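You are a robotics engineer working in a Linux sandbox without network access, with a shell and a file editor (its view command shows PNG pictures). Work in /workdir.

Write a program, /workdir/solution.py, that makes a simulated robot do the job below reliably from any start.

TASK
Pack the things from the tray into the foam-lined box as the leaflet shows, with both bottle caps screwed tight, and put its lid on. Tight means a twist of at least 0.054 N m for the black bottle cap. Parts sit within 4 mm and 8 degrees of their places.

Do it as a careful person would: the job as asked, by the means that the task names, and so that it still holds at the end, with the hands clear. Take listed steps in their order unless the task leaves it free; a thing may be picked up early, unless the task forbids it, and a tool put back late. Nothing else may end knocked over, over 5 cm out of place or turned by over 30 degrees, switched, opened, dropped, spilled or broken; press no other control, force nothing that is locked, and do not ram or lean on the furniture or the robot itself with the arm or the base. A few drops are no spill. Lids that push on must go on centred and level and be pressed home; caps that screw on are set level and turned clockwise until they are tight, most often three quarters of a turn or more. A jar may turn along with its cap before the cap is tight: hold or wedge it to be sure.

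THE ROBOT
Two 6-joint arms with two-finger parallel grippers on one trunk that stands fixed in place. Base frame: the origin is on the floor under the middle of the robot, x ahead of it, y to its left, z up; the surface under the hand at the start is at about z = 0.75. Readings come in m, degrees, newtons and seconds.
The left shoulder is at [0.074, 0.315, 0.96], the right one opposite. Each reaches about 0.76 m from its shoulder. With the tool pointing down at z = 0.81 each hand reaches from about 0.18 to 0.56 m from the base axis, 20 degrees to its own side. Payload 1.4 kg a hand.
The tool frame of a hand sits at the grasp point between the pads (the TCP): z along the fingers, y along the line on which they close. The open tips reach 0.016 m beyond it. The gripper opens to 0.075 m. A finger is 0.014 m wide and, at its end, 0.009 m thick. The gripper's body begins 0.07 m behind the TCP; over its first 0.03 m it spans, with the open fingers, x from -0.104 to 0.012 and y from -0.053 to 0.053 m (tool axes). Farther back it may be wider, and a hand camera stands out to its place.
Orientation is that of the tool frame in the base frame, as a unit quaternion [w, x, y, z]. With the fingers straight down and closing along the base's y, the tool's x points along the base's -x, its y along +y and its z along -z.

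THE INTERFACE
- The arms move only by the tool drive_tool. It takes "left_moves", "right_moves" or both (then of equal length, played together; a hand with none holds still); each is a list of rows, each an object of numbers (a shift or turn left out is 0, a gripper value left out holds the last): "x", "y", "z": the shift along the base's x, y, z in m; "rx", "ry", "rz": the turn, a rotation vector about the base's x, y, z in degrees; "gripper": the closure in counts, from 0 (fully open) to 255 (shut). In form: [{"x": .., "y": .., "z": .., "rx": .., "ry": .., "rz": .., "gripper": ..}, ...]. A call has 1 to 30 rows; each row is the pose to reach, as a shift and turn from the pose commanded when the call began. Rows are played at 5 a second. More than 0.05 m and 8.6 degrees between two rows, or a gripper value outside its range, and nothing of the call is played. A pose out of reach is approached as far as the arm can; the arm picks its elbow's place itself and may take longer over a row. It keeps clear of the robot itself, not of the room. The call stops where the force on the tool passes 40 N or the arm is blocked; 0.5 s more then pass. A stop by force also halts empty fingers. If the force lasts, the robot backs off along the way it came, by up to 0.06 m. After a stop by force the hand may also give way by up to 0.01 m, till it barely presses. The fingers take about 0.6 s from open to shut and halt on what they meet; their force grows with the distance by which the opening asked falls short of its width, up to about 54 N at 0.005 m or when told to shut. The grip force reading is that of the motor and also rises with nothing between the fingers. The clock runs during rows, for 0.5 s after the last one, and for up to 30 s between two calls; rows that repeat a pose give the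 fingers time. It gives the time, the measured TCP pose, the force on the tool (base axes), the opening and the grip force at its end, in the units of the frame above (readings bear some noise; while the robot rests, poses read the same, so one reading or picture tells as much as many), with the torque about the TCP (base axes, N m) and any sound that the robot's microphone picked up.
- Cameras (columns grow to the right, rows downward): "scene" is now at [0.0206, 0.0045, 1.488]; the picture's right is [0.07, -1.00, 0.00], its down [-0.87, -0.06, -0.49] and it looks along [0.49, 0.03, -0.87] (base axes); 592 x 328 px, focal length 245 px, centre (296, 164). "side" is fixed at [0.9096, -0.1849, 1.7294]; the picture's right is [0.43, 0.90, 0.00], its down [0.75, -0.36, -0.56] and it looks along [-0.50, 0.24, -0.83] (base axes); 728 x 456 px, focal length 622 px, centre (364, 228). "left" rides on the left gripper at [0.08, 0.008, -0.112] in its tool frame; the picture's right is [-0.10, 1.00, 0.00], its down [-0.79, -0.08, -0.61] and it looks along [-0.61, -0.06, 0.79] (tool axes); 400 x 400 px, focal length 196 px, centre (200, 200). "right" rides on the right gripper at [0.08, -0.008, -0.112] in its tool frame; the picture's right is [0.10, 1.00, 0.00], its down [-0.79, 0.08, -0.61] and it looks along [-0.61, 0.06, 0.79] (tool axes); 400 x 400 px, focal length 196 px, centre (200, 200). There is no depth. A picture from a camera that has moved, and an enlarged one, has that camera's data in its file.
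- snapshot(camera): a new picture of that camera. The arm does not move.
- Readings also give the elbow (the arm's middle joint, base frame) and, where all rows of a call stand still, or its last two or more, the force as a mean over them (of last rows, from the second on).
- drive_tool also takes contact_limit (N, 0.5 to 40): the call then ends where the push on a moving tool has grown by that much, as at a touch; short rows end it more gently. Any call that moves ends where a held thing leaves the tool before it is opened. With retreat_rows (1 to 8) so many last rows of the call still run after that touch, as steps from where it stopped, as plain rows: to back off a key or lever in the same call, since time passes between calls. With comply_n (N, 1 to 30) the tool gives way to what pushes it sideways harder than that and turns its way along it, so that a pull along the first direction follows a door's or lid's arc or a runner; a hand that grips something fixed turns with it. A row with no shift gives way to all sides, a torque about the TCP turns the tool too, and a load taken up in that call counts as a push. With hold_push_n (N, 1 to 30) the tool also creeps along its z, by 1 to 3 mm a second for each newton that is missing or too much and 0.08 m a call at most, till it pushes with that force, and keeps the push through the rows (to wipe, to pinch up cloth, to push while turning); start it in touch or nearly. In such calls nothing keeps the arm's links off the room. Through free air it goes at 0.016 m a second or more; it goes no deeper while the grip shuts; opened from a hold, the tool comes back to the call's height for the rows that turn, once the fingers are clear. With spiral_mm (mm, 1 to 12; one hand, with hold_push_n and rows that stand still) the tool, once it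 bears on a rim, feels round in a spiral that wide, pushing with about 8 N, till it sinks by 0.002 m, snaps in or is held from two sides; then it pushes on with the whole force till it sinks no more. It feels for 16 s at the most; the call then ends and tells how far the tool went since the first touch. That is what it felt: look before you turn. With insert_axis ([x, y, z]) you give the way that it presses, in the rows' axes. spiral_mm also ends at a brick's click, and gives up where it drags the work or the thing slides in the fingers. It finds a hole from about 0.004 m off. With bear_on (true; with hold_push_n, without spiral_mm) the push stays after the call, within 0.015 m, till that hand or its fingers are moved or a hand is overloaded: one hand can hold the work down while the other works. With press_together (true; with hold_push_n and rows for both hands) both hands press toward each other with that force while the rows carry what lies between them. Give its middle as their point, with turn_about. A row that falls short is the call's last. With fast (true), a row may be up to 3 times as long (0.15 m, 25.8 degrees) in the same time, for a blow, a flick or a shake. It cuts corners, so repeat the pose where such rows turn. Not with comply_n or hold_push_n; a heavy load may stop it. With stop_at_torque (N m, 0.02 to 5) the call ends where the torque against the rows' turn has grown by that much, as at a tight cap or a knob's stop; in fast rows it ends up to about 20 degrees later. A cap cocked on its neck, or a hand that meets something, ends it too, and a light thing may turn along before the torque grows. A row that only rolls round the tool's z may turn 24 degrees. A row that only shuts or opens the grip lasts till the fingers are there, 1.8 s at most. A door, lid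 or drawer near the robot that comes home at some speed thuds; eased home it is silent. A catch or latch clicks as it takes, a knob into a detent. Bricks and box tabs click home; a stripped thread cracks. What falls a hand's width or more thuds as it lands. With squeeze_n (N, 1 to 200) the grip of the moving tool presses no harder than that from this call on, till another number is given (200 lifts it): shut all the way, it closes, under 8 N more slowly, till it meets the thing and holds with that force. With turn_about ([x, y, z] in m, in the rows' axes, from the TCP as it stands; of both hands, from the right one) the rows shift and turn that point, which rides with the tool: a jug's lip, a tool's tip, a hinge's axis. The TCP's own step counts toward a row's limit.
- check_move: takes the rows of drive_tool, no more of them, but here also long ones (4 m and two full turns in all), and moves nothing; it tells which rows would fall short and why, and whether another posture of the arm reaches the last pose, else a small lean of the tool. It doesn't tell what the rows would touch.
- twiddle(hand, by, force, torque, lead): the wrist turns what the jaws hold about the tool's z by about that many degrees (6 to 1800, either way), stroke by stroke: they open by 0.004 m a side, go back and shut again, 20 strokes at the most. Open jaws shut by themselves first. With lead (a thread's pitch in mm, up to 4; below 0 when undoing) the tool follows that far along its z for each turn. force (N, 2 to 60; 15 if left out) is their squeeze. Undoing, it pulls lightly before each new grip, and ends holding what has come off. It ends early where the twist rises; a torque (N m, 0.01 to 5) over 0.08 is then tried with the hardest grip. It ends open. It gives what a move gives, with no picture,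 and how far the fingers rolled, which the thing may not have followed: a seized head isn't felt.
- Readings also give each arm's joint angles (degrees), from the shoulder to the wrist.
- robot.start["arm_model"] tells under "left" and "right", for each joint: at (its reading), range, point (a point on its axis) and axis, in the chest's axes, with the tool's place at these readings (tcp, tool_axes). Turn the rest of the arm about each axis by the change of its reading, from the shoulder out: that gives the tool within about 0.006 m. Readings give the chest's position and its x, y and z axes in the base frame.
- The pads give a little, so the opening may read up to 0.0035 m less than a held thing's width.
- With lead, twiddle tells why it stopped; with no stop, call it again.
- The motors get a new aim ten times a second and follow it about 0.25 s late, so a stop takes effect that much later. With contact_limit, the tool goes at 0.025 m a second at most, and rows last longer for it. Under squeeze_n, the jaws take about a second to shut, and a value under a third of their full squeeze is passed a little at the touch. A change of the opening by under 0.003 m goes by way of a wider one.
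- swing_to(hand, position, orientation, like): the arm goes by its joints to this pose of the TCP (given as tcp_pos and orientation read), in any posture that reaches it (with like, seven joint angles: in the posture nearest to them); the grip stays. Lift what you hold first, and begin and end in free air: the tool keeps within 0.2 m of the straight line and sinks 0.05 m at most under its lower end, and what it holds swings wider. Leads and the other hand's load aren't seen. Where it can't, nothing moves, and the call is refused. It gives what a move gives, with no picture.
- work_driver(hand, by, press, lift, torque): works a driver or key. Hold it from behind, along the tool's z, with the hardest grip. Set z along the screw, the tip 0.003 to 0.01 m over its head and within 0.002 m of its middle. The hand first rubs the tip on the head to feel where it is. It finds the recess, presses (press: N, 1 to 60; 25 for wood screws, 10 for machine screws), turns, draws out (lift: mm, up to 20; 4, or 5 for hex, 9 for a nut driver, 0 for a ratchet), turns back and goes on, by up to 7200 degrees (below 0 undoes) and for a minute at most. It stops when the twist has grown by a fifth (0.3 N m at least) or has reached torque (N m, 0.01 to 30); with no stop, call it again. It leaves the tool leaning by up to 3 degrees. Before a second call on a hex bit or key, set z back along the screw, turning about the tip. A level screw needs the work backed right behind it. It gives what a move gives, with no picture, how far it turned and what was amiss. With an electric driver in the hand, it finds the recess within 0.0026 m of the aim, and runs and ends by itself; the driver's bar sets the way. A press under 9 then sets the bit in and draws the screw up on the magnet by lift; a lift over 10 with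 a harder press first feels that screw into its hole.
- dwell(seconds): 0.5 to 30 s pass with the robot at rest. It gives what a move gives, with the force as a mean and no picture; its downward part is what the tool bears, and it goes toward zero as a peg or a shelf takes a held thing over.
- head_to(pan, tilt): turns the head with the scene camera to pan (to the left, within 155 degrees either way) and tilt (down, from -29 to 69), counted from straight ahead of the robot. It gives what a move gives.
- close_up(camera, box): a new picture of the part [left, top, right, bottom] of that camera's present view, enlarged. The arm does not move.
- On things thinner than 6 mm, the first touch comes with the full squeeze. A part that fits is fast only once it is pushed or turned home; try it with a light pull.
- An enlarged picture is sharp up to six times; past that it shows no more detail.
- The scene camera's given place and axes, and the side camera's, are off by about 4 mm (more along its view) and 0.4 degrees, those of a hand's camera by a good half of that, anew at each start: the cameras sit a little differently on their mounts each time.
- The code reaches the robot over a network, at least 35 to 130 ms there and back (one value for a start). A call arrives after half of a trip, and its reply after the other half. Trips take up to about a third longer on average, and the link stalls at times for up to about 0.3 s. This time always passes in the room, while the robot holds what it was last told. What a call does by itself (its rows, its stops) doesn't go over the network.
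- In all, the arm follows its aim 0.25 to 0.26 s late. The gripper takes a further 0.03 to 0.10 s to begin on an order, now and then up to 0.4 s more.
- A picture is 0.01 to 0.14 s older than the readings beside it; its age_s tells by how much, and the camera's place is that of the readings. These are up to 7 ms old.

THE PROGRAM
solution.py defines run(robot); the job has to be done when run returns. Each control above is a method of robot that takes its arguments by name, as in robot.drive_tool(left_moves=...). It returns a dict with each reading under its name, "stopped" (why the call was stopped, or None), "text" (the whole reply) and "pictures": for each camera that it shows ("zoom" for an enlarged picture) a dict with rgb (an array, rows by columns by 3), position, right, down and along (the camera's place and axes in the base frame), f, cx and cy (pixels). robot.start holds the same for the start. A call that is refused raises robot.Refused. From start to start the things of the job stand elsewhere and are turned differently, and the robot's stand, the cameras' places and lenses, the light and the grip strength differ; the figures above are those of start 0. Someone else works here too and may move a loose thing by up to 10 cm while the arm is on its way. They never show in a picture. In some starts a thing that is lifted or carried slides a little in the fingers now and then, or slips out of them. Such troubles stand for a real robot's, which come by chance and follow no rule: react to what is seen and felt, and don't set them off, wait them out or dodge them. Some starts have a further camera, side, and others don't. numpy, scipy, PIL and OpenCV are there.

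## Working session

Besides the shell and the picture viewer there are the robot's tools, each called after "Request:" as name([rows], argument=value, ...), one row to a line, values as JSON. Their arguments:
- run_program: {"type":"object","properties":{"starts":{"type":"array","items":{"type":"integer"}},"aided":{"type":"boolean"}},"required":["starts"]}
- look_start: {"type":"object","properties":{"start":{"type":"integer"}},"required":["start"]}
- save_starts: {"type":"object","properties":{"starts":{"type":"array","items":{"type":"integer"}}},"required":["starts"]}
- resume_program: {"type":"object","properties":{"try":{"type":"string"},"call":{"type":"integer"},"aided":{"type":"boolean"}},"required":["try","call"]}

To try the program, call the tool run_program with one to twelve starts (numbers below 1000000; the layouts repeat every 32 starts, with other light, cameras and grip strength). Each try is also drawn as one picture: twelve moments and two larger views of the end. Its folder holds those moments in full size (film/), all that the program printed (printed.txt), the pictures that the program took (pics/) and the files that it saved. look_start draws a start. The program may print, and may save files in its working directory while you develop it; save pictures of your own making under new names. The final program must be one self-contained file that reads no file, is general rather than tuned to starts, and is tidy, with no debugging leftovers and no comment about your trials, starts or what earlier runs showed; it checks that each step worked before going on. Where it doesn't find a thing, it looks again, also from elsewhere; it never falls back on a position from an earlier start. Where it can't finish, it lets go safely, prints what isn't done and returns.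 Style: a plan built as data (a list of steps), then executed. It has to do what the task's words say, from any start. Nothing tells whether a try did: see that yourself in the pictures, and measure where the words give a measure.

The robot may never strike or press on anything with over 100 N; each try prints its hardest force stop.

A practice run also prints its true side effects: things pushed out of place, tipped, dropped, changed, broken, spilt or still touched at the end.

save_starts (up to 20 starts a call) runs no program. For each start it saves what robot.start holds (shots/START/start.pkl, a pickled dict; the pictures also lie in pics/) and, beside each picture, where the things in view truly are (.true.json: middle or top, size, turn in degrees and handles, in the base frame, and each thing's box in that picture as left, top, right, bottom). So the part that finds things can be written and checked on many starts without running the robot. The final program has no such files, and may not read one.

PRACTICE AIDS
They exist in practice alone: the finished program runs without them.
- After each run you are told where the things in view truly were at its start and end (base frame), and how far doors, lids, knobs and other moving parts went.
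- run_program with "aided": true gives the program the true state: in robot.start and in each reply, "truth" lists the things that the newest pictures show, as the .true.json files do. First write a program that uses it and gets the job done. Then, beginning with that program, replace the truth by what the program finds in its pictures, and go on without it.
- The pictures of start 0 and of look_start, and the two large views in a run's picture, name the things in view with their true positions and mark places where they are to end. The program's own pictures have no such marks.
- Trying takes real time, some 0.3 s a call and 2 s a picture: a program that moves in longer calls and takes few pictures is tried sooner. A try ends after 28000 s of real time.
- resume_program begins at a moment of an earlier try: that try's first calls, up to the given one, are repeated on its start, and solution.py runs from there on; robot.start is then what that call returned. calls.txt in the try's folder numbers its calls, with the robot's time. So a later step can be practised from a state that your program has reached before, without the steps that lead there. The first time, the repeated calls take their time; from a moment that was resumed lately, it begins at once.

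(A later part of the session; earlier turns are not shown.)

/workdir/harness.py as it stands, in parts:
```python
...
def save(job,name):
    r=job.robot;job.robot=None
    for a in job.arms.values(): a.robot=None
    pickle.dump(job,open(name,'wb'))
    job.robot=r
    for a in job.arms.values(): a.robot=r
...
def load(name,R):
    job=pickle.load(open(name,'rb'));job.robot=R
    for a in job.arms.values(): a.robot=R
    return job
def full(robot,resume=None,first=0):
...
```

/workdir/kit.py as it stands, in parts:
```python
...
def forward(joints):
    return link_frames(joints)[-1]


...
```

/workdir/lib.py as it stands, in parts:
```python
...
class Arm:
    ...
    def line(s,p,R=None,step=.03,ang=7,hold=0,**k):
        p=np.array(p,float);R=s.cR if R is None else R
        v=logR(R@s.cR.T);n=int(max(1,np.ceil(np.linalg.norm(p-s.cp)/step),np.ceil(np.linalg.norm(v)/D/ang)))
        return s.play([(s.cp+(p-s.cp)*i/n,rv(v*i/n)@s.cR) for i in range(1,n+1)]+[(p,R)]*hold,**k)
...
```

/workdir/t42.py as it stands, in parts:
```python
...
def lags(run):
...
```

View /workdir/runs/025_start97/pics/004_scene.png

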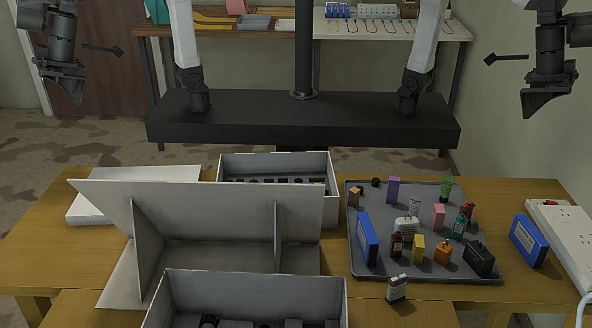

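```bash
cd /workdir; for d in shots/* runs/*; do python - "$d" <<'E'
import json,sys,os
f=sys.argv[1]+'/pics/000_scene.json'
if os.path.exists(f):
    j=json.load(open(f));print(sys.argv[1],j['position'],j['along'],j['f'],j['cx'],os.path.exists(sys.argv[1]+'/pics/000_side.json'))
E
done
```

```text
shots/0 [0.0206, 0.0045, 1.488] [0.4927, 0.0327, -0.8696] 245.1 296.0 True
shots/1 [0.0212, 0.0058, 1.4887] [0.501, 0.0427, -0.8644] 197.4 296.0 True
shots/10 [0.0189, -0.0181, 1.4886] [0.4828, -0.1349, -0.8653] 197.1 296.0 True
shots/11 [1.1468, -0.1593, 1.692] [-0.6603, -0.0097, -0.7509] 450.6 296.0 True
shots/12 [0.8516, 0.5857, 1.5085] [-0.5102, -0.5554, -0.6567] 404.0 296.0 True
shots/13 [0.9229, 0.6445, 1.4312] [-0.5977, -0.5338, -0.5981] 406.6 296.0 True
shots/14 [1.0537, -0.0576, 1.6194] [-0.6986, 0.0203, -0.7152] 438.8 296.0 True
shots/15 [0.8819, 0.4669, 1.6423] [-0.4987, -0.3865, -0.7759] 376.8 296.0 True
shots/16 [0.0603, 0.4797, 1.747] [0.3475, -0.282, -0.8943] 373.0 296.0 True
shots/17 [0.9545, 0.1117, 1.7608] [-0.5432, -0.1275, -0.8298] 410.8 296.0 True
shots/18 [0.025, -0.0044, 1.4926] [0.5501, -0.0344, -0.8344] 229.2 296.0 True
shots/19 [0.6304, 0.5578, 1.7342] [-0.2364, -0.3917, -0.8892] 320.8 296.0 True
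shots/2 [1.1117, 0.2979, 1.6849] [-0.5922, -0.2544, -0.7646] 410.8 296.0 True
shots/20 [0.3976, 0.6933, 1.7129] [0.037, -0.4992, -0.8657] 325.1 296.0 True
shots/21 [0.4916, 0.7463, 1.5696] [-0.1626, -0.6283, -0.7608] 380.4 296.0 True
shots/22 [0.7063, 0.5693, 1.6507] [-0.4015, -0.4108, -0.8186] 364.6 296.0 True
shots/23 [0.9681, 0.5555, 2.005] [-0.3876, -0.3719, -0.8435] 450.6 296.0 True
shots/24 [0.3746, 0.6401, 1.7075] [0.0962, -0.4935, -0.8644] 370.9 296.0 True
shots/25 [1.0252, -0.3634, 1.5905] [-0.6053, 0.3313, -0.7238] 435.4 296.0 True
shots/26 [1.0585, -0.4014, 1.5386] [-0.7071, 0.2883, -0.6457] 450.6 296.0 True
shots/27 [0.813, 0.454, 1.6933] [-0.3913, -0.3723, -0.8416] 332.1 296.0 True
shots/28 [1.1202, 0.1251, 1.6659] [-0.6547, -0.019, -0.7556] 422.9 296.0 True
shots/29 [0.6922, 0.5632, 1.7411] [-0.2246, -0.4081, -0.8849] 316.6 296.0 True
shots/3 [0.8537, 0.4586, 1.6698] [-0.3408, -0.4667, -0.8161] 346.6 296.0 True
shots/30 [0.7666, 0.7002, 1.6067] [-0.3487, -0.5593, -0.7521] 382.0 296.0 True
shots/31 [1.0556, -0.0921, 1.695] [-0.6624, -0.0287, -0.7486] 446.1 296.0 True
shots/4 [0.6754, 0.6111, 1.6542] [-0.2893, -0.5321, -0.7957] 376.3 296.0 True
shots/5 [0.0384, 0.3875, 1.7208] [0.387, -0.3529, -0.8519] 360.2 296.0 True
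shots/6 [0.8775, 0.6511, 1.5787] [-0.4372, -0.5228, -0.7318] 349.7 296.0 True
shots/7 [0.8488, 0.608, 1.5445] [-0.4105, -0.5198, -0.7492] 324.9 296.0 True
shots/8 [0.974, 0.5861, 1.5997] [-0.5314, -0.3913, -0.7514] 348.0 296.0 True
shots/9 [0.9375, -0.3392, 1.6855] [-0.554, 0.2583, -0.7914] 406.6 296.0 True
runs/002_start1 [0.0212, 0.0058, 1.4887] [0.501, 0.0427, -0.8644] 197.4 296.0 True
runs/004_start7 [0.8488, 0.608, 1.5445] [-0.4105, -0.5198, -0.7492] 324.9 296.0 True
runs/005_start7 [0.8488, 0.608, 1.5445] [-0.4105, -0.5198, -0.7492] 324.9 296.0 True
runs/006_start1 [0.0212, 0.0058, 1.4887] [0.501, 0.0427, -0.8644] 197.4 296.0 True
runs/006_start6 [0.8775, 0.6511, 1.5787] [-0.4372, -0.5228, -0.7318] 349.7 296.0 True
runs/006_start7 [0.8488, 0.608, 1.5445] [-0.4105, -0.5198, -0.7492] 324.9 296.0 True
runs/007_start12 [0.8516, 0.5857, 1.5085] [-0.5102, -0.5554, -0.6567] 404.0 296.0 True
runs/007_start21 [0.4916, 0.7463, 1.5696] [-0.1626, -0.6283, -0.7608] 380.4 296.0 True
runs/008_start12 [0.8516, 0.5857, 1.5085] [-0.5102, -0.5554, -0.6567] 404.0 296.0 True
runs/009_start12 [0.8516, 0.5857, 1.5085] [-0.5102, -0.5554, -0.6567] 404.0 296.0 True
runs/009_start17 [0.9545, 0.1117, 1.7608] [-0.5432, -0.1275, -0.8298] 410.8 296.0 True
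runs/009_start4 [0.6754, 0.6111, 1.6542] [-0.2893, -0.5321, -0.7957] 376.3 296.0 True
runs/010_start17 [0.9545, 0.1117, 1.7608] [-0.5432, -0.1275, -0.8298] 410.8 296.0 True
runs/010_start4 [0.6754, 0.6111, 1.6542] [-0.2893, -0.5321, -0.7957] 376.3 296.0 True
runs/011_start17 [0.9545, 0.1117, 1.7608] [-0.5432, -0.1275, -0.8298] 410.8 296.0 True
runs/012_start17 [0.9545, 0.1117, 1.7608] [-0.5432, -0.1275, -0.8298] 410.8 296.0 True
runs/013_start17 [0.9545, 0.1117, 1.7608] [-0.5432, -0.1275, -0.8298] 410.8 296.0 True
runs/014_start17 [0.9545, 0.1117, 1.7608] [-0.5432, -0.1275, -0.8298] 410.8 296.0 True
runs/015_start17 [0.9545, 0.1117, 1.7608] [-0.5432, -0.1275, -0.8298] 410.8 296.0 True
runs/015_start2 [1.1117, 0.2979, 1.6849] [-0.5922, -0.2544, -0.7646] 410.8 296.0 True
runs/015_start4 [0.6754, 0.6111, 1.6542] [-0.2893, -0.5321, -0.7957] 376.3 296.0 True
runs/015_start5 [0.0384, 0.3875, 1.7208] [0.387, -0.3529, -0.8519] 360.2 296.0 True
runs/016_start32 [0.0186, -0.003, 1.486] [0.4654, -0.0219, -0.8848] 264.7 296.0 True
runs/016_start35 [1.1373, 0.4494, 1.4183] [-0.7316, -0.4008, -0.5514] 448.6 296.0 True
runs/016_start38 [1.0352, -0.4525, 1.6234] [-0.5816, 0.3706, -0.7241] 412.4 296.0 True
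runs/016_start39 [0.8111, 0.652, 1.5207] [-0.3818, -0.5637, -0.7325] 327.9 296.0 True
runs/016_start41 [0.7218, 0.4583, 1.6962] [-0.3249, -0.4225, -0.8461] 362.5 296.0 True
runs/016_start43 [0.9933, 0.5989, 1.4292] [-0.605, -0.5625, -0.5635] 435.6 296.0 True
runs/016_start48 [1.0292, 0.6943, 1.4688] [-0.6035, -0.4964, -0.624] 399.9 296.0 True
runs/016_start52 [0.8812, 0.7236, 1.5628] [-0.4584, -0.504, -0.732] 344.1 296.0 True
runs/016_start61 [1.05, 0.5732, 1.5165] [-0.5916, -0.4466, -0.6712] 366.1 296.0 True
runs/016_start62 [1.0068, 0.6838, 1.4569] [-0.5928, -0.5305, -0.6059] 407.9 296.0 True
runs/017_start64 [0.992, 0.1911, 1.7069] [-0.5777, -0.0985, -0.8103] 400.5 296.0 True
runs/017_start67 [0.8775, 0.5676, 1.5569] [-0.3798, -0.5728, -0.7264] 355.0 296.0 True
runs/025_start100 [0.9293, 0.4256, 1.6725] [-0.4792, -0.3937, -0.7844] 380.8 296.0 True
runs/025_start96 [0.4209, 0.8281, 1.5574] [-0.0141, -0.6412, -0.7672] 337.8 296.0 True
runs/025_start97 [1.2587, 0.0288, 1.4402] [-0.8397, -0.0362, -0.5419] 449.0 296.0 True
runs/025_start99 [0.0982, 0.446, 1.7057] [0.3408, -0.4661, -0.8164] 450.6 296.0 True
```

```bash
cd /workdir; cat t42.py; cat t43.py; cat rep.py; cat sub.py; cat build.py
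```

```text
from dev import *
def lags(run):
    rec=loadall(f'runs/{run}/rec.pkl');aim={s:inverse(SHOULDER[s])@read_pose(rec[0][3],s) for s in SHOULDER};out=[]
    for n,name,k,r in rec[1:]:
        if 't' not in r: continue
        for s in SHOULDER:
            if s+'_moves' in k:
                base=aim[s];P=[]
                for w in k[s+'_moves']:
                    p=base.copy();p[:3,:3]=Rotation.from_rotvec([w['rx'],w['ry'],w['rz']],degrees=True).as_matrix()@p[:3,:3];p[:3,3]+=[w['x'],w['y'],w['z']];P.append(p)
                aim[s]=P[-1]
                if r['stopped']: aim[s]=inverse(SHOULDER[s])@read_pose(r,s)
                out.append(dict(n=n,s=s,t=r['t'],path=backward(np.array([base]+P)),aim=aim[s],q=read_joints(r,s),F=np.array(r[s+'_ft_force']),T=np.array(r[s+'_ft_torque']),stopped=r['stopped'],raw=r[s+'_joint angles'],op=r[s+'_opening'],text=TEXT(r['text'])))
    return out
if __name__=='__main__':
    L=lags(sys.argv[1])
    for a in sys.argv[2:]:
        n0,n1=map(int,a.split('-'))
        for d in L:
            if n0<=d['n']<=n1: print(d['n'],'%.1f'%d['t'],'aim',(d['path'][-1]/DEG).round(1),'daim',((d['path'][-1]-d['path'][0])/DEG).round(1)[:5],'lag',((d['path'][-1]-d['q'])/DEG).round(1)[:5],((forward(d['q'])-d['aim'])[:3,3]/MM).round(0),d['text'] or '')
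from t42 import *
rows=[]
for run in sorted(os.listdir('runs')):
    if run[:3] not in('025','015','016','013','014') or not os.path.exists(f'runs/{run}/rec.pkl'): continue
    L=lags(run)
    for a,b in zip(L,L[1:]):
        if a['s']==b['s'] and len(b['path'])==2 and not a['stopped'] and abs(b['path'][1]-b['path'][0]).max()>1e-5 and np.isfinite(b['path']).all():
            step=np.linalg.norm(b['aim'][:3,3]-a['aim'][:3,3])
            if step<0.012:
                d=(forward(b['q'])-b['aim'])[:3,3]-(forward(a['q'])-a['aim'])[:3,3];r=unit(np.r_[b['aim'][:2,3],0])
                rows.append([b['path'][-1][2]/DEG,d@r/MM,np.cross(r,d)[2]/MM,d[2]/MM,b['path'][-1][1]/DEG,np.hypot(*b['aim'][:2,3])])
R=np.array(rows)
for lo,hi in zip([-80,-64,-60,-56,-52,-48,-44,-40,-30,-20,0,20],[-64,-60,-56,-52,-48,-44,-40,-30,-20,0,20,90]):
    m=(R[:,0]>=lo)&(R[:,0]<hi)
    if m.any(): print(lo,hi,m.sum(),'rms',np.sqrt((R[m,1:4]**2).mean(0)).round(1),'max',abs(R[m,1:4]).max(0).round(0),'r',R[m,5].mean().round(2))
"""rep.py RUN: short account of each start"""
import sys,glob,re
for d in sorted(glob.glob(f'/workdir/runs/{sys.argv[1]}*')):
    L=open(d+'/log.txt').read().split('\n');print('#####',d.split('/')[-1],L[-2][:60],'picks',sum(' grip ' in l for l in L),'tries',sum('  in [' in l for l in L),'seats',sum(' seated ' in l for l in L))
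    for l in L:
        if any(w in l for w in ('TROUBLE','CRASH','screwed','pressed','gone','confirm','True'*(' follow' in l)or'@@',*sys.argv[2:])): print(l[:230])
def sub(f,a,b):
    f='/workdir/src/'+[x for x in __import__('os').listdir('/workdir/src') if x.startswith(str(f))][0] if isinstance(f,int) else f
    s=open(f).read();assert a in s,(f,a);open(f,'w').write(s.replace(a,b))
def between(f,a,b,new):
    f='/workdir/src/'+[x for x in __import__('os').listdir('/workdir/src') if x.startswith(str(f))][0] if isinstance(f,int) else f
    s=open(f).read();i=s.index(a);j=s.index(b,i) if b else len(s);open(f,'w').write(s[:i]+new+s[j:])
import glob
open('/workdir/kit.py','w').write(''.join(open(f).read() for f in sorted(glob.glob('/workdir/src/*.py'))).rstrip()+'\n')
```

```bash
cd /workdir; cat > t45.py <<'E'
from t42 import *
from PIL import Image,ImageDraw
rows=[]
for run in sorted(os.listdir('runs')):
    if run[:3] not in('025',): continue
    L=lags(run);prev={}
    for d in L:
        p=prev.get(d['s']);prev[d['s']]=d
        if p is None or not np.isfinite(d['path']).all() or d['stopped'] or not np.isfinite(d['q']).all(): continue
        rows.append(dict(run=run,n=d['n'],s=d['s'],aim=d['path'][-1],path=d['path'],q=d['q'],q0=p['q'],op=d['op'],F=d['F'],dt=d['t']-p['t']))
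pickle.dump(rows,open('v/lag.pkl','wb'));print(len(rows))
def plot(xs,ys,cols,xl,yl,W=520,H=330,title=''):
    im=np.full((H,W,3),255,np.uint8)
    f=lambda x,y:(int((x-xl[0])/(xl[1]-xl[0])*W),int(H-(y-yl[0])/(yl[1]-yl[0])*H))
    for y in np.arange(np.ceil(yl[0]*2)/2,yl[1],.5): cv2.line(im,f(xl[0],y),f(xl[1],y),(200,200,200) if y else (0,0,0))
    cv2.line(im,f(0,yl[0]),f(0,yl[1]),(0,0,0))
    for x,y,c in zip(xs,ys,cols): cv2.circle(im,f(x,y),1,c,-1)
    cv2.putText(im,title,(5,15),0,.5,(0,0,0));return im
if __name__=='__main__':
  ims=[];C={'025_start96':(255,0,0),'025_start97':(0,160,0),'025_start99':(0,0,255),'025_start100':(200,0,200)}
  R=[r for r in rows if r['s']=='left']
  for j in range(6):
    x=[(r['aim'][j]-r['q0'][j])/DEG for r in R];y=[(r['q'][j]-r['q0'][j])/DEG for r in R]
    ims.append(plot(x,y,[C[r['run']] for r in R],(-2,2),(-2,2),H=500,title=f'joint {j}: moved vs aim-q0'))
  Image.fromarray(np.vstack([np.hstack(ims[:3]),np.hstack(ims[3:])])).save('v/a.png')
E
python t45.py
```

```text
2778
```

View /workdir/v/a.png

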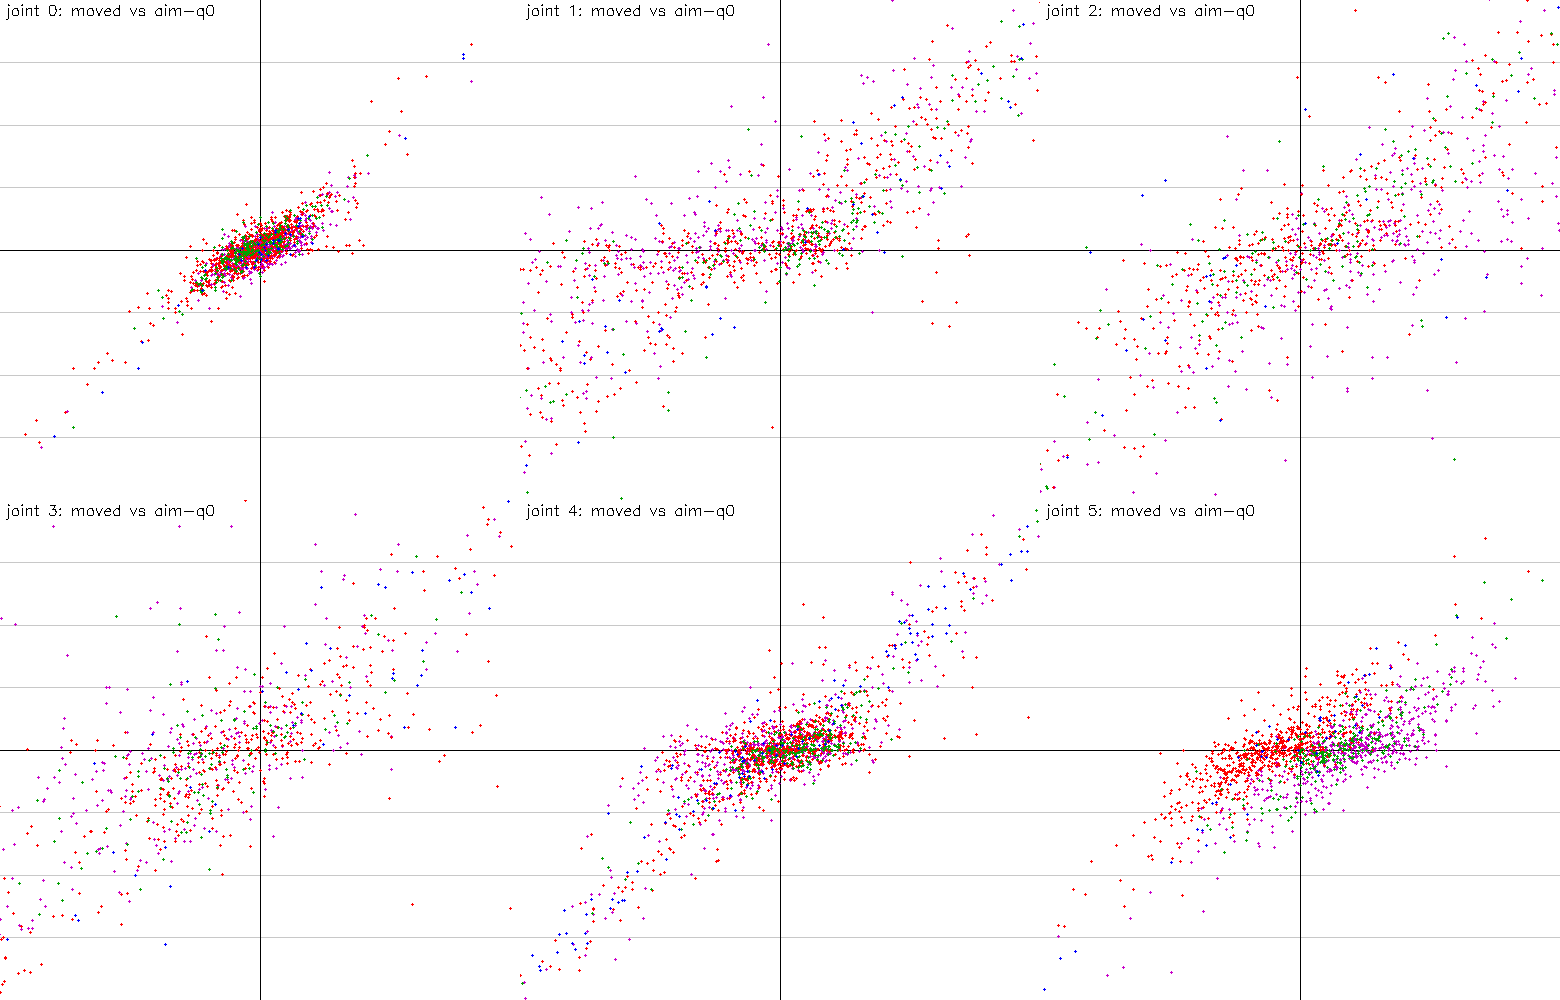

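```bash
cd /workdir; cat > t46.py <<'E'
from t42 import *
L=lags(sys.argv[1]);p=None
for a in sys.argv[2:]:
    n0,n1=map(int,a.split('-'))
    for p,d in zip(L,L[1:]):
        if n0<=d['n']<=n1: print(d['n'],'%.1f'%(d['t']-p['t']),len(d['path'])-1,'daim',((d['path'][-1]-d['path'][0])/DEG).round(2)[:5],'dq',((d['q']-p['q'])/DEG).round(2)[:5],'lag',((d['path'][-1]-d['q'])/DEG).round(2)[:5],'dX',((d['aim']-p['aim'])[:3,3]/MM).round(1),((forward(d['q'])-forward(p['q']))[:3,3]/MM).round(1),d['F'][2])
    print((d['q']/DEG).round(0))
E
python t46.py 025_start96 456-520 | cut -c1-230; python t46.py 025_start97 505-560 | cut -c1-230
```

```text
457 1.9 5 daim [ -0.11   0.36  14.95 -15.26  -0.57] dq [ -0.1   -0.66  15.95 -15.9   -0.68] lag [ 0.14 -0.98 -0.28 -0.93 -0.77] dX [ -1.5  -2.9 -68.4] [ -2.9  -1.7 -64.7] -1.1
458 0.8 1 daim [ 0.1   0.58 -1.59  0.99 -0.02] dq [ 0.14  0.3  -1.16  0.66 -0.05] lag [ 0.11 -0.71 -0.71 -0.59 -0.73] dX [ 2.6 -1.   2.7] [ 2.6 -0.7  2.9] -3.2
459 0.9 1 daim [ 0.07  0.34 -0.32  0.17  0.08] dq [ 0.13  0.16 -0.12  0.06  0.04] lag [ 0.04 -0.52 -0.9  -0.49 -0.69] dX [ 0.8  0.4 -1.3] [ 0.6  0.9 -0.7] -3.0
460 0.9 1 daim [-0.15  0.26 -0.27  0.15  0.05] dq [-0.06  0.38 -0.45  0.19  0.  ] lag [-0.04 -0.64 -0.72 -0.53 -0.64] dX [ 0.  -1.  -0.9] [ 0.4 -0.9 -1. ] -3.3
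462 1.2 2 daim [-1.13  2.01 -1.46  1.24  2.99] dq [-0.82  2.03 -1.48  1.33  2.47] lag [-0.35 -0.66 -0.69 -0.61 -0.12] dX [ -1.4   0.1 -10.1] [-0.7  1.3 -9.9] -1.4
463 0.8 1 daim [-0.14  0.03  0.04 -0.3   0.3 ] dq [-0.27 -0.1   0.18 -0.33  0.44] lag [-0.21 -0.53 -0.83 -0.59 -0.27] dX [-0.  -0.9 -0.3] [-0.7 -1.2  0.1] -2.7
464 1.4 4 daim [ 0.14  0.71  2.81 -3.24 -0.14] dq [ 0.11  0.47  0.82 -1.25 -0.06] lag [-0.18 -0.29  1.15 -2.58 -0.34] dX [ -0.1   1.4 -17.8] [ 1.1  0.3 -7.2] 3.3
465 1.1 2 daim [ 0.19 -1.27 -3.28  3.95 -0.07] dq [ 0.01 -0.3  -0.78  1.55  0.07] lag [-0.01 -1.26 -1.34 -0.18 -0.48] dX [ 1.8  0.3 24.3] [-1.6  1.6  5.5] -2.5
467 1.2 2 daim [ 0.14 -0.01  0.53 -0.86 -0.31] dq [ 0.11 -0.11 -0.16 -0.42 -0.1 ] lag [ 0.01 -1.16 -0.66 -0.61 -0.69] dX [ 1.  -0.5 -2. ] [ 2.6 -1.2  1.8] -2.5
468 0.8 1 daim [ 0.03 -0.07  0.29  0.38 -0.14] dq [-0.    0.03  0.05  0.53 -0.29] lag [ 0.05 -1.26 -0.41 -0.76 -0.55] dX [-2.4  1.7 -1.1] [-2.5  0.9 -0.7] -2.9
469 0.8 1 daim [ 0.03 -0.05  0.29 -0.5   0.16] dq [ 0.09  0.04 -0.37 -0.    0.07] lag [-0.01 -1.35  0.25 -1.26 -0.45] dX [ 1.   0.  -0.7] [ 2.  -0.4  1.5] -3.2
470 0.9 1 daim [-0.08 -0.05  0.27 -0.19  0.13] dq [-0.11  0.03 -0.13  0.08  0.02] lag [ 0.01 -1.44  0.66 -1.53 -0.35] dX [-0.6  0.  -0.8] [-0.4 -0.8  0.3] -1.8
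471 0.7 1 daim [-0.08 -0.06  0.35 -0.23  0.08] dq [-0.09 -0.15  0.88 -0.61 -0.08] lag [ 0.02 -1.34  0.13 -1.14 -0.18] dX [-0.8  0.  -1.1] [-1.8  0.1 -2.7] -2.3
472 0.9 1 daim [-0.07 -0.   -0.58  0.38  0.1 ] dq [ 0.07 -0.12  0.49 -0.36  0.  ] lag [-0.12 -1.22 -0.94 -0.41 -0.09] dX [ 0.7 -1.   2.7] [-0.2  0.9 -1.2] -2.5
473 0.8 1 daim [-0.07  0.28 -0.45  0.42  0.04] dq [-0.17 -0.01 -0.49  0.58  0.14] lag [-0.02 -0.93 -0.9  -0.56 -0.19] dX [-0.3 -0.3 -0.3] [-0.7 -0.8  2.2] -2.9
474 1.4 4 daim [ 0.09  1.05  2.75 -3.55 -0.02] dq [ 0.09  0.27  1.17 -2.01 -0.06] lag [-0.02 -0.15  0.68 -2.09 -0.15] dX [  0.4   0.6 -20.1] [ 2.1 -1.  -6.9] 2.1
475 1.0 2 daim [ 0.17 -1.08 -3.27  3.96 -0.02] dq [ 0.15 -0.35 -2.02  2.62  0.32] lag [-0.01 -0.88 -0.57 -0.75 -0.49] dX [ 1.9  0.5 22.7] [ 1.2  2.1 11.4] -2.5
477 1.2 2 daim [ 0.16 -0.45  1.41 -1.35 -0.46] dq [-0.02  0.03  0.91 -1.04 -0.23] lag [ 0.17 -1.37 -0.06 -1.06 -0.71] dX [-0.4  0.2 -2.5] [-0.6 -0.6 -4.2] -2.4
478 0.9 1 daim [ 0.11 -0.1   0.24 -0.12 -0.19] dq [ 0.1  -0.13  0.63 -0.49 -0.02] lag [ 0.18 -1.34 -0.46 -0.69 -0.88] dX [-0.3  0.6 -0.3] [-0.1  1.1 -1.8] -2.6
479 0.8 1 daim [ 0.05 -0.01 -0.62  0.57 -0.15] dq [ 0.09 -0.1  -0.13  0.11 -0.22] lag [ 0.14 -1.25 -0.94 -0.23 -0.81] dX [ 0.2 -0.4  2.8] [ 0.1 -0.1  1.4] -3.0
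480 1.4 4 daim [-0.11  1.24  2.8  -3.38 -0.03] dq [ 0.01  0.59  0.51 -1.98 -0.55] lag [ 0.02 -0.6   1.35 -1.63 -0.29] dX [ -1.6   0.1 -22. ] [ 2.8 -4.2 -6.3] 2.4
481 1.0 2 daim [ 0.   -1.26 -3.29  3.97  0.27] dq [ 0.11 -0.34 -1.61  3.26  0.19] lag [-0.09 -1.51 -0.33 -0.92 -0.22] dX [ 1.8 -0.2 24.3] [-2.9  4.5  9. ] -3.2
483 1.4 2 daim [-0.36  1.01 -0.28  0.17  0.21] dq [-0.31  0.06  0.41 -0.62  0.34] lag [-0.14 -0.56 -1.02 -0.13 -0.35] dX [-2.1 -1.4 -7. ] [-0.4 -1.6 -2.1] -2.7
484 0.8 1 daim [-0.06  0.16 -0.34  0.55  0.18] dq [-0.05  0.06 -0.09  0.22  0.18] lag [-0.16 -0.46 -1.27  0.2  -0.34] dX [-1.1  0.6  0. ] [-0.6  0.5 -0.2] -2.0
485 1.4 4 daim [-0.15  0.93  2.52 -3.32  0.06] dq [-0.15  0.59  0.54 -1.05  0.15] lag [-0.16 -0.11  0.71 -2.07 -0.43] dX [ -0.8  -1.  -18.2] [ 0.  -1.1 -6.9] 2.4
486 1.2 2 daim [ 0.33 -1.39 -3.04  3.87 -0.14] dq [ 0.22 -0.22 -2.38  2.84 -0.01] lag [-0.05 -1.29  0.04 -1.04 -0.56] dX [ 2.2  1.5 24.3] [ 1.1  1.5 11.9] -2.0
488 1.3 2 daim [ 0.09 -0.21  1.38 -1.44 -0.29] dq [ 0.04  0.07  1.56 -1.77 -0.09] lag [ 0.   -1.58 -0.13 -0.71 -0.76] dX [-0.4 -0.  -4.3] [-0.4  0.1 -7.3] -3.0
489 0.8 1 daim [ 0.08 -0.34  0.46 -0.33 -0.14] dq [ 0.08 -0.16  0.08  0.14 -0.17] lag [ 0.   -1.76  0.25 -1.18 -0.73] dX [0.4 0.4 0.8] [-0.1  0.6  0.9] -3.3
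490 0.8 1 daim [-0.12 -0.25  0.36 -0.34  0.01] dq [-0.09 -0.77  1.38 -1.32  0.07] lag [-0.03 -1.23 -0.78 -0.2  -0.79] dX [-0.7 -0.9  0.4] [-0.3 -0.5  0.2] -2.4
491 0.9 1 daim [-0.12  0.75 -0.87  0.79 -0.01] dq [-0.18  0.13 -0.63  0.81  0.07] lag [ 0.03 -0.62 -1.02 -0.21 -0.87] dX [-1.  -0.6 -2.3] [-1.4 -0.7  1.6] -2.2
492 0.8 1 daim [ 0.07  0.19 -0.12 -0.12 -0.06] dq [ 0.1   0.6  -1.04  0.48 -0.15] lag [ 0.   -1.03 -0.09 -0.81 -0.78] dX [ 1.1 -0.2 -0.9] [ 2.  -1.  -0.1] -3.7
493 0.8 1 daim [ 0.06 -0.71  0.9  -0.6   0.02] dq [ 0.09  0.05 -0.07  0.04 -0.24] lag [-0.03 -1.79  0.88 -1.45 -0.51] dX [-0.2  0.9  1.8] [ 0.1  0.  -0.1] -2.5
494 0.8 1 daim [ 0.06 -0.21  0.54 -0.34  0.43] dq [ 0.06 -0.16  1.18 -0.67  0.03] lag [-0.03 -1.84  0.24 -1.12 -0.11] dX [ 0.4  2.  -0.8] [-1.7  2.2 -4.1] -3.2
495 0.9 1 daim [-0.08 -0.13 -0.56  0.1   0.16] dq [-0.09 -0.16 -0.03 -0.07  0.34] lag [-0.01 -1.82 -0.28 -0.96 -0.3 ] dX [ 1.7 -1.7  3.8] [ 0.7 -0.3  1.5] -3.4
496 0.8 1 daim [-0.08 -0.06 -0.17  0.25 -0.11] dq [-0.07 -0.14 -0.06 -0.16 -0.03] lag [-0.03 -1.73 -0.4  -0.55 -0.38] dX [-0.8 -0.7  1.2] [ 0.5 -1.3  1.5] -2.5
497 1.4 4 daim [ 0.09  1.05  3.12 -3.37 -0.14] dq [ 0.07 -0.18  1.72 -1.89  0.09] lag [-0.01 -0.5   1.   -2.03 -0.61] dX [ -1.8   2.  -22.1] [ 0.3  0.8 -5.9] 4.1
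498 1.0 2 daim [-0.12 -0.59 -3.52  4.06 -0.11] dq [ 0.   -0.14 -1.58  2.43 -0.17] lag [-0.12 -0.95 -0.93 -0.41 -0.55] dX [-0.1 -1.7 19.8] [-2.   1.   7.6] -2.5
500 1.3 2 daim [ 0.34  0.1   0.29 -0.85 -0.28] dq [ 0.2   0.09 -0.52 -0.33 -0.15] lag [ 0.02 -0.94 -0.13 -0.92 -0.69] dX [ 3.2  0.4 -1.7] [ 4.  -1.4  1.9] -2.0
501 0.8 1 daim [ 0.01  0.23  0.36  0.01 -0.07] dq [ 0.05  0.14  0.24 -0.11 -0.22] lag [-0.02 -0.84 -0.01 -0.8  -0.54] dX [-2.   1.2 -3.7] [-0.8  0.4 -2.2] -1.7
502 0.8 1 daim [-0.1   0.14 -0.11  0.26  0.18] dq [-0.03  0.06  0.2   0.03  0.09] lag [-0.09 -0.77 -0.32 -0.58 -0.45] dX [-1.1  0.2 -0.7] [-1.3  0.8 -1.5] -2.2
503 1.4 4 daim [ 0.03  1.03  2.18 -3.1   0.06] dq [-0.    0.59  0.39 -0.71  0.11] lag [-0.06 -0.33  1.47 -2.97 -0.5 ] dX [  1.2   0.  -17.4] [ 0.5  0.2 -6.3] 4.4
504 1.1 2 daim [-0.11 -1.51 -2.86  3.77 -0.06] dq [-0.1  -0.2  -0.57  0.98 -0.07] lag [-0.07 -1.64 -0.81 -0.18 -0.48] dX [-0.3 -1.2 24.3] [-1.5 -0.2  3.9] -2.8
506 1.3 2 daim [-0.25  0.33 -0.2   0.13  0.29] dq [-0.24  0.02 -0.42  0.37  0.26] lag [-0.08 -1.34 -0.59 -0.41 -0.46] dX [-0.7 -1.  -1.7] [-0.4 -1.3  1.7] -4.1
507 0.8 1 daim [ 0.16 -0.03 -0.15  0.01 -0.18] dq [ 0.24 -0.09 -0.22  0.11 -0.18] lag [-0.15 -1.29 -0.52 -0.51 -0.45] dX [1.2 0.2 1. ] [1.6 0.7 1.7] -3.7
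508 1.4 4 daim [-0.25  1.    3.3  -3.77  0.11] dq [-0.29 -0.25  2.17 -2.18  0.12] lag [-0.11 -0.04  0.62 -2.1  -0.47] dX [ -2.6  -0.3 -22.3] [-2.1 -1.  -7.4] 2.7
509 1.0 2 daim [ 0.32 -0.55 -3.59  4.12 -0.06] dq [ 0.32 -0.26 -2.36  2.68 -0.09] lag [-0.11 -0.33 -0.62 -0.67 -0.43] dX [ 2.6  1.3 19.8] [ 2.4  1.5 12.2] -3.1
511 1.5 2 daim [-0.19 -0.16  1.38 -1.3   0.29] dq [-0.1   0.36  0.74 -1.03  0.16] lag [-0.2  -0.85  0.02 -0.94 -0.31] dX [-1.6 -0.1 -4.8] [-0.3 -0.4 -6. ] -2.4
512 0.8 1 daim [-0.17  0.02  0.08 -0.09  0.04] dq [-0.16  0.05  0.37 -0.22  0.05] lag [-0.22 -0.88 -0.26 -0.81 -0.33] dX [-1.1 -1.  -0.5] [-1.6 -0.3 -2.1] -2.0
513 0.8 1 daim [-0.   -0.03 -0.59  0.21 -0.02] dq [-0.05  0.07 -0.41  0.4   0.07] lag [-0.17 -0.98 -0.44 -0.99 -0.42] dX [ 1.4 -1.3  3. ] [-0.4 -0.3  1.2] -3.4
514 0.9 1 daim [ 0.13 -0.24  0.22 -0.3  -0.19] dq [ 0.01 -0.04  0.38 -0.65  0.03] lag [-0.04 -1.18 -0.6  -0.64 -0.63] dX [1.3 0.1 1.1] [ 1.2 -0.5 -1.2] -2.5
515 0.8 1 daim [ 0.12 -0.23 -0.35  0.6  -0.21] dq [ 0.14  0.08 -0.2   0.38 -0.12] lag [-0.06 -1.5  -0.75 -0.42 -0.72] dX [-0.1  0.6  3.3] [-0.   1.1  0.1] -4.1
516 0.8 1 daim [ 0.11 -0.18 -0.06  0.01 -0.04] dq [-0.1  -0.02 -1.26  0.91  0.11] lag [ 0.15 -1.65  0.45 -1.32 -0.87] dX [0.7 0.4 1.7] [ 1.4 -1.9  5.8] -3.0
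517 0.8 1 daim [ 0.11 -0.11  1.16 -0.92 -0.05] dq [ 0.23 -0.13  1.49 -1.08 -0.33] lag [ 0.04 -1.63  0.13 -1.16 -0.58] dX [-0.9  1.6 -4.3] [-1.4  2.3 -5.6] -2.2
518 0.8 1 daim [-0.07 -0.02 -0.59  0.32  0.34] dq [-0.01 -0.06 -0.11  0.04  0.1 ] lag [-0.02 -1.59 -0.35 -0.88 -0.35] dX [ 1.4 -0.6  2.9] [ 0.5 -0.1  1. ] -3.8
519 1.5 4 daim [-0.16  1.21  2.78 -3.3   0.15] dq [-0.12 -0.18  1.53 -1.96  0.09] lag [-0.06 -0.2   0.9  -2.22 -0.29] dX [ -2.    0.4 -21.8] [ 0.2 -1.2 -5. ] 4.7
520 1.0 2 daim [-0.   -0.77 -3.2   3.94 -0.02] dq [ 0.12 -0.13 -1.1   1.94 -0.08] lag [-0.19 -0.84 -1.21 -0.22 -0.23] dX [ 0.5 -0.3 19.8] [-1.4  2.2  5.4] -3.4
[-55.   4.  15. -33.  -1.  -0.]
505 4.3 13 daim [ 64.95 -15.77  27.63  -7.48 -19.62] dq [ 64.96 -16.5   27.98  -7.64 -18.86] lag [-0.02 -0.1  -0.16 -0.05 -0.42] dX [ 53.7 407.7  -8.8] [ 53.3 408.7  -5.1] 0.1
508 1.9 5 daim [ -0.73   5.34   8.26 -14.35   0.74] dq [ -0.55   4.95   7.61 -13.59   0.16] lag [-0.19  0.29  0.49 -0.81  0.16] dX [ -0.3  -3.8 -65.5] [  1.7  -3.5 -60.1] 0.3
509 0.7 1 daim [-0.1   0.16  0.24 -0.4   0.21] dq [ 0.16  0.11  0.55 -0.79  0.  ] lag [-0.46  0.35  0.18 -0.42  0.37] dX [-0.4 -0.2 -2.1] [-0.7  0.9 -2.7] 1.2
511 1.5 4 daim [ 0.04  3.55  2.41 -6.07  0.25] dq [-0.23  3.66  2.18 -5.95  0.35] lag [-0.19  0.24  0.41 -0.55  0.27] dX [ -0.1   1.  -30.1] [  1.1  -0.2 -30.1] 0.3
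513 1.3 1 daim [0. 0. 0. 0. 0.] dq [-0.03 -0.02  0.03 -0.03  0.  ] lag [-0.16  0.25  0.38 -0.52  0.27] dX [0. 0. 0.] [ 0.  -0.2 -0. ] 1.8
514 1.4 4 daim [-0.13 -3.48 -2.54  5.37 -0.01] dq [ 0.09 -2.42 -2.28  5.21  0.03] lag [-0.38 -0.81  0.13 -0.36  0.23] dX [ 3.3  0.2 30.2] [-0.6  0.5 22.6] -0.5
515 1.5 5 daim [-0.06 -6.18 -7.64 13.35 -0.04] dq [-0.28 -6.23 -7.53 13.19  0.1 ] lag [-0.16 -0.76  0.02 -0.21  0.09] dX [ 0.4 -0.4 67.8] [ 1.3 -1.3 67.6] -1.7
517 4.9 20 daim [-70.51  35.12 -59.54   8.66  11.98] dq [-70.64  35.1  -60.98   9.47  11.7 ] lag [-0.04 -0.74  1.46 -1.03  0.38] dX [ -45.2 -537.6   11.6] [ -43.9 -538.6   16.4] -0.2
519 1.8 5 daim [  0.18  -0.54  16.51 -15.7    0.19] dq [  0.14  -1.5   17.56 -16.03   0.44] lag [ 0.    0.22  0.41 -0.7   0.13] dX [ -0.2   3.3 -68.4] [ -0.3   4.  -64.9] -0.2
520 0.7 1 daim [ 0.19  0.35 -0.84 -0.04 -0.5 ] dq [ 0.09  0.38 -0.26 -0.15 -0.14] lag [ 0.1   0.19 -0.17 -0.58 -0.23] dX [ 2.4 -2.3  1.7] [ 1.  -0.5 -1.9] -0.5
522 1.2 2 daim [ 0.28  0.55  1.5  -1.7  -0.92] dq [ 0.17  0.6   0.69 -1.29 -0.58] lag [ 0.21  0.13  0.64 -1.   -0.57] dX [ -0.3   1.2 -11. ] [ 0.7 -0.5 -7.7] 0.0
523 0.7 1 daim [-0.04  0.02  0.2  -0.26 -0.29] dq [ 0.07 -0.08  0.79 -0.82 -0.49] lag [ 0.1   0.23  0.05 -0.44 -0.37] dX [-1.  -0.8 -0.8] [-0.8 -0.2 -2.4] -0.7
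524 0.8 1 daim [-0.2   0.01 -0.71  0.64  0.12] dq [-0.09  0.07 -0.2   0.11 -0.11] lag [-0.02  0.17 -0.46  0.09 -0.15] dX [-0.9 -1.6  3. ] [-0.7 -1.   0.4] 0.5
525 0.7 1 daim [-0.2   0.01 -0.21  0.24  0.31] dq [-0.25  0.11 -0.27  0.38  0.16] lag [ 0.02  0.08 -0.4  -0.05  0.01] dX [-0.9 -0.7  0.6] [-1.9 -0.8  0. ] -0.4
526 0.8 1 daim [ 0.14 -0.2  -0.05  0.01  0.04] dq [ 0.2  -0.01 -0.7   0.6  -0.02] lag [-0.03 -0.1   0.25 -0.65  0.06] dX [1.5 0.3 2.1] [2.  0.4 3.3] -0.1
527 0.8 1 daim [ 0.12 -0.2   0.78 -0.72  0.04] dq [ 0.12  0.08  0.56 -0.95 -0.02] lag [-0.03 -0.39  0.47 -0.42  0.11] dX [ 0.9  1.  -1.6] [ 1.7 -0.1 -2.7] 0.8
528 0.7 1 daim [-0.16 -0.31  0.07  0.56  0.04] dq [-0.06 -0.29  0.51  0.5  -0.06] lag [-0.14 -0.4   0.03 -0.37  0.21] dX [-2.4  0.6  1.8] [-3.   2.5 -0.6] -0.7
529 0.8 1 daim [-0.16  0.2  -0.65 -0.31  0.06] dq [-0.19 -0.08  0.   -0.57  0.13] lag [-0.1  -0.12 -0.62 -0.11  0.13] dX [ 1.4 -3.8  2.1] [ 0.3 -2.8  1.3] -1.4
530 1.4 4 daim [-0.06  1.41  2.11 -2.79  0.02] dq [-0.01  1.03  1.23 -2.29 -0.1 ] lag [-0.16  0.26  0.26 -0.61  0.26] dX [ -1.9   1.4 -21.6] [  0.2  -0.9 -13.7] 0.4
531 0.9 1 daim [0. 0. 0. 0. 0.] dq [-0.01  0.14 -0.24  0.1   0.  ] lag [-0.14  0.12  0.5  -0.71  0.25] dX [0. 0. 0.] [ 0.2 -0.4 -0.1] 0.6
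532 1.4 4 daim [ 0.08 -1.89 -4.14  5.21 -0.11] dq [ 0.03 -1.22 -3.48  4.59 -0.02] lag [-0.09 -0.54 -0.16 -0.09  0.17] dX [ 2.2 -1.8 34.5] [ 0.7 -0.4 25.3] -1.7
533 1.6 5 daim [  0.24   0.43 -14.7   14.86  -0.06] dq [  0.15  -0.42 -15.04  14.84  -0.15] lag [-0.    0.31  0.18 -0.08  0.25] dX [ 0.5  3.2 60.3] [ 1.4  0.4 70.3] 0.4
534 0.8 1 daim [ 0.22  0.06  0.92 -0.31  0.13] dq [ 0.18  0.15  1.7  -0.96  0.1 ] lag [ 0.04  0.22 -0.59  0.57  0.28] dX [ 0.3  3.  -5.3] [-0.2  2.8 -9.7] -0.8
535 0.8 1 daim [-0.18  0.02 -0.98  0.69  0.04] dq [-0.17  0.14 -0.71  0.71  0.12] lag [ 0.03  0.1  -0.86  0.55  0.21] dX [-0.5 -1.4  4.3] [-1.3 -0.4  1.7] -2.0
537 7.0 26 daim [ 49.8    3.86  -5.33  -5.67 -22.36] dq [ 49.92   3.83  -6.5   -4.3  -22.04] lag [-0.09  0.13  0.31 -0.82 -0.11] dX [261.7 361.9  21.1] [261.3 363.3  25.8] 0.3
538 1.0 2 daim [-0.23  3.45  0.63 -0.72  0.23] dq [-0.16  4.27 -0.57 -0.16 -0.05] lag [-0.16 -0.68  1.5  -1.38  0.16] dX [ -2.2  -1.7 -37.5] [ -1.2  -1.6 -39. ] 0.2
541 1.6 4 daim [-0.37  6.7  -1.7  -1.63  0.8 ] dq [-0.32  5.6  -0.46 -2.82  0.86] lag [-0.21  0.42  0.25 -0.2   0.1 ] dX [  0.7  -1.7 -56. ] [  2.8  -1.2 -50.7] 0.0
542 0.8 1 daim [-0.02  0.75 -0.65  1.16  0.03] dq [ 0.07  0.64  0.13  0.46 -0.06] lag [-0.29  0.53 -0.53  0.5   0.2 ] dX [-3.6  0.  -5.3] [-3.4  0.6 -7.6] 0.0
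544 1.6 5 daim [ 0.14  1.27  4.83 -6.04  0.07] dq [-0.04  1.39  3.79 -5.09 -0.04] lag [-0.11  0.41  0.52 -0.44  0.31] dX [  0.1   1.3 -32.5] [  0.5  -0.7 -28.9] 0.6
545 0.8 1 daim [ 0.08 -0.03  0.   -0.    0.  ] dq [ 0.14  0.15 -0.3   0.28  0.13] lag [-0.17  0.23  0.82 -0.72  0.19] dX [0.2 0.8 0.3] [ 0.1  1.8 -0.3] 0.8
546 0.8 1 daim [ 0.11 -0.47  0.37 -0.38  0.04] dq [-0.    0.96 -1.67  1.07 -0.12] lag [-0.05 -1.2   2.86 -2.17  0.35] dX [1.4 1.2 3. ] [ 0.2 -0.3 -1.4] 0.2
548 1.4 1 daim [0. 0. 0. 0. 0.] dq [-0.01 -0.84  2.64 -2.11  0.02] lag [-0.05 -0.37  0.22 -0.06  0.33] dX [0. 0. 0.] [-1.  -0.2 -3.9] 0.7
549 1.4 4 daim [-0.02 -1.58 -2.17  3.57 -0.05] dq [-0.01 -1.12 -1.89  3.82  0.08] lag [-0.06 -0.82 -0.06 -0.31  0.19] dX [-0.9 -0.5 23.6] [-3.7  0.1 17.1] -1.3
550 1.6 5 daim [ 0.33 -7.63  1.    2.02 -0.95] dq [ 0.2  -6.75 -0.61  2.86 -0.63] lag [ 0.08 -1.7   1.56 -1.15 -0.12] dX [ 2.1  0.9 68.9] [ 4.3  0.3 67.9] -1.2
551 0.7 1 daim [ 0.01 -0.7   0.66 -0.22 -0.07] dq [ 0.01 -1.23  1.19 -0.26  0.06] lag [ 0.08 -1.17  1.02 -1.11 -0.26] dX [-0.5 -0.   3.5] [-1.3  0.3  5.6] -0.4
553 6.3 26 daim [-42.99 -31.06  51.18 -25.97  11.06] dq [-42.76 -32.23  51.56 -26.04  10.97] lag [-0.15  0.01  0.64 -1.03 -0.17] dX [-267.  -304.9   13.1] [-264.1 -303.3   22.6] 0.8
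554 0.8 1 daim [-0.02  0.27  0.36 -0.55 -0.2 ] dq [-0.08  0.15  0.66 -0.73  0.03] lag [-0.09  0.13  0.34 -0.85 -0.41] dX [-0.7 -0.5 -3.3] [-1.  0. -4.] 0.2
556 1.9 5 daim [ -0.17   5.63   6.86 -12.19   0.04] dq [ -0.07   5.71   6.66 -12.22  -0.31] lag [-0.19  0.05  0.54 -0.82 -0.06] dX [ -1.3  -0.7 -66. ] [ -0.4  -1.7 -65.3] 0.5
558 1.2 2 daim [ 0.83  1.79 -1.03 -0.11 -1.3 ] dq [ 0.4   1.79 -0.34 -0.21 -0.87] lag [ 0.25  0.05 -0.15 -0.72 -0.5 ] dX [ 5.1  1.  -8. ] [  0.3   1.7 -12.1] -0.7
559 0.8 1 daim [ 0.13  0.02 -0.22  0.27 -0.24] dq [ 0.25 -0.05 -0.03 -0.2  -0.41] lag [ 0.12  0.12 -0.34 -0.25 -0.33] dX [0.4 0.2 0.8] [1.4 0.1 1.3] -0.4
560 0.7 1 daim [-0.15  0.01 -0.17  0.38  0.12] dq [-0.09  0.05 -0.17  0.12 -0.  ] lag [ 0.06  0.08 -0.34  0.01 -0.21] dX [-1.1 -0.4  0.1] [-0.2 -0.8  0.3] -0.8
[-55.   4.  14. -33.   0.   0.]
```

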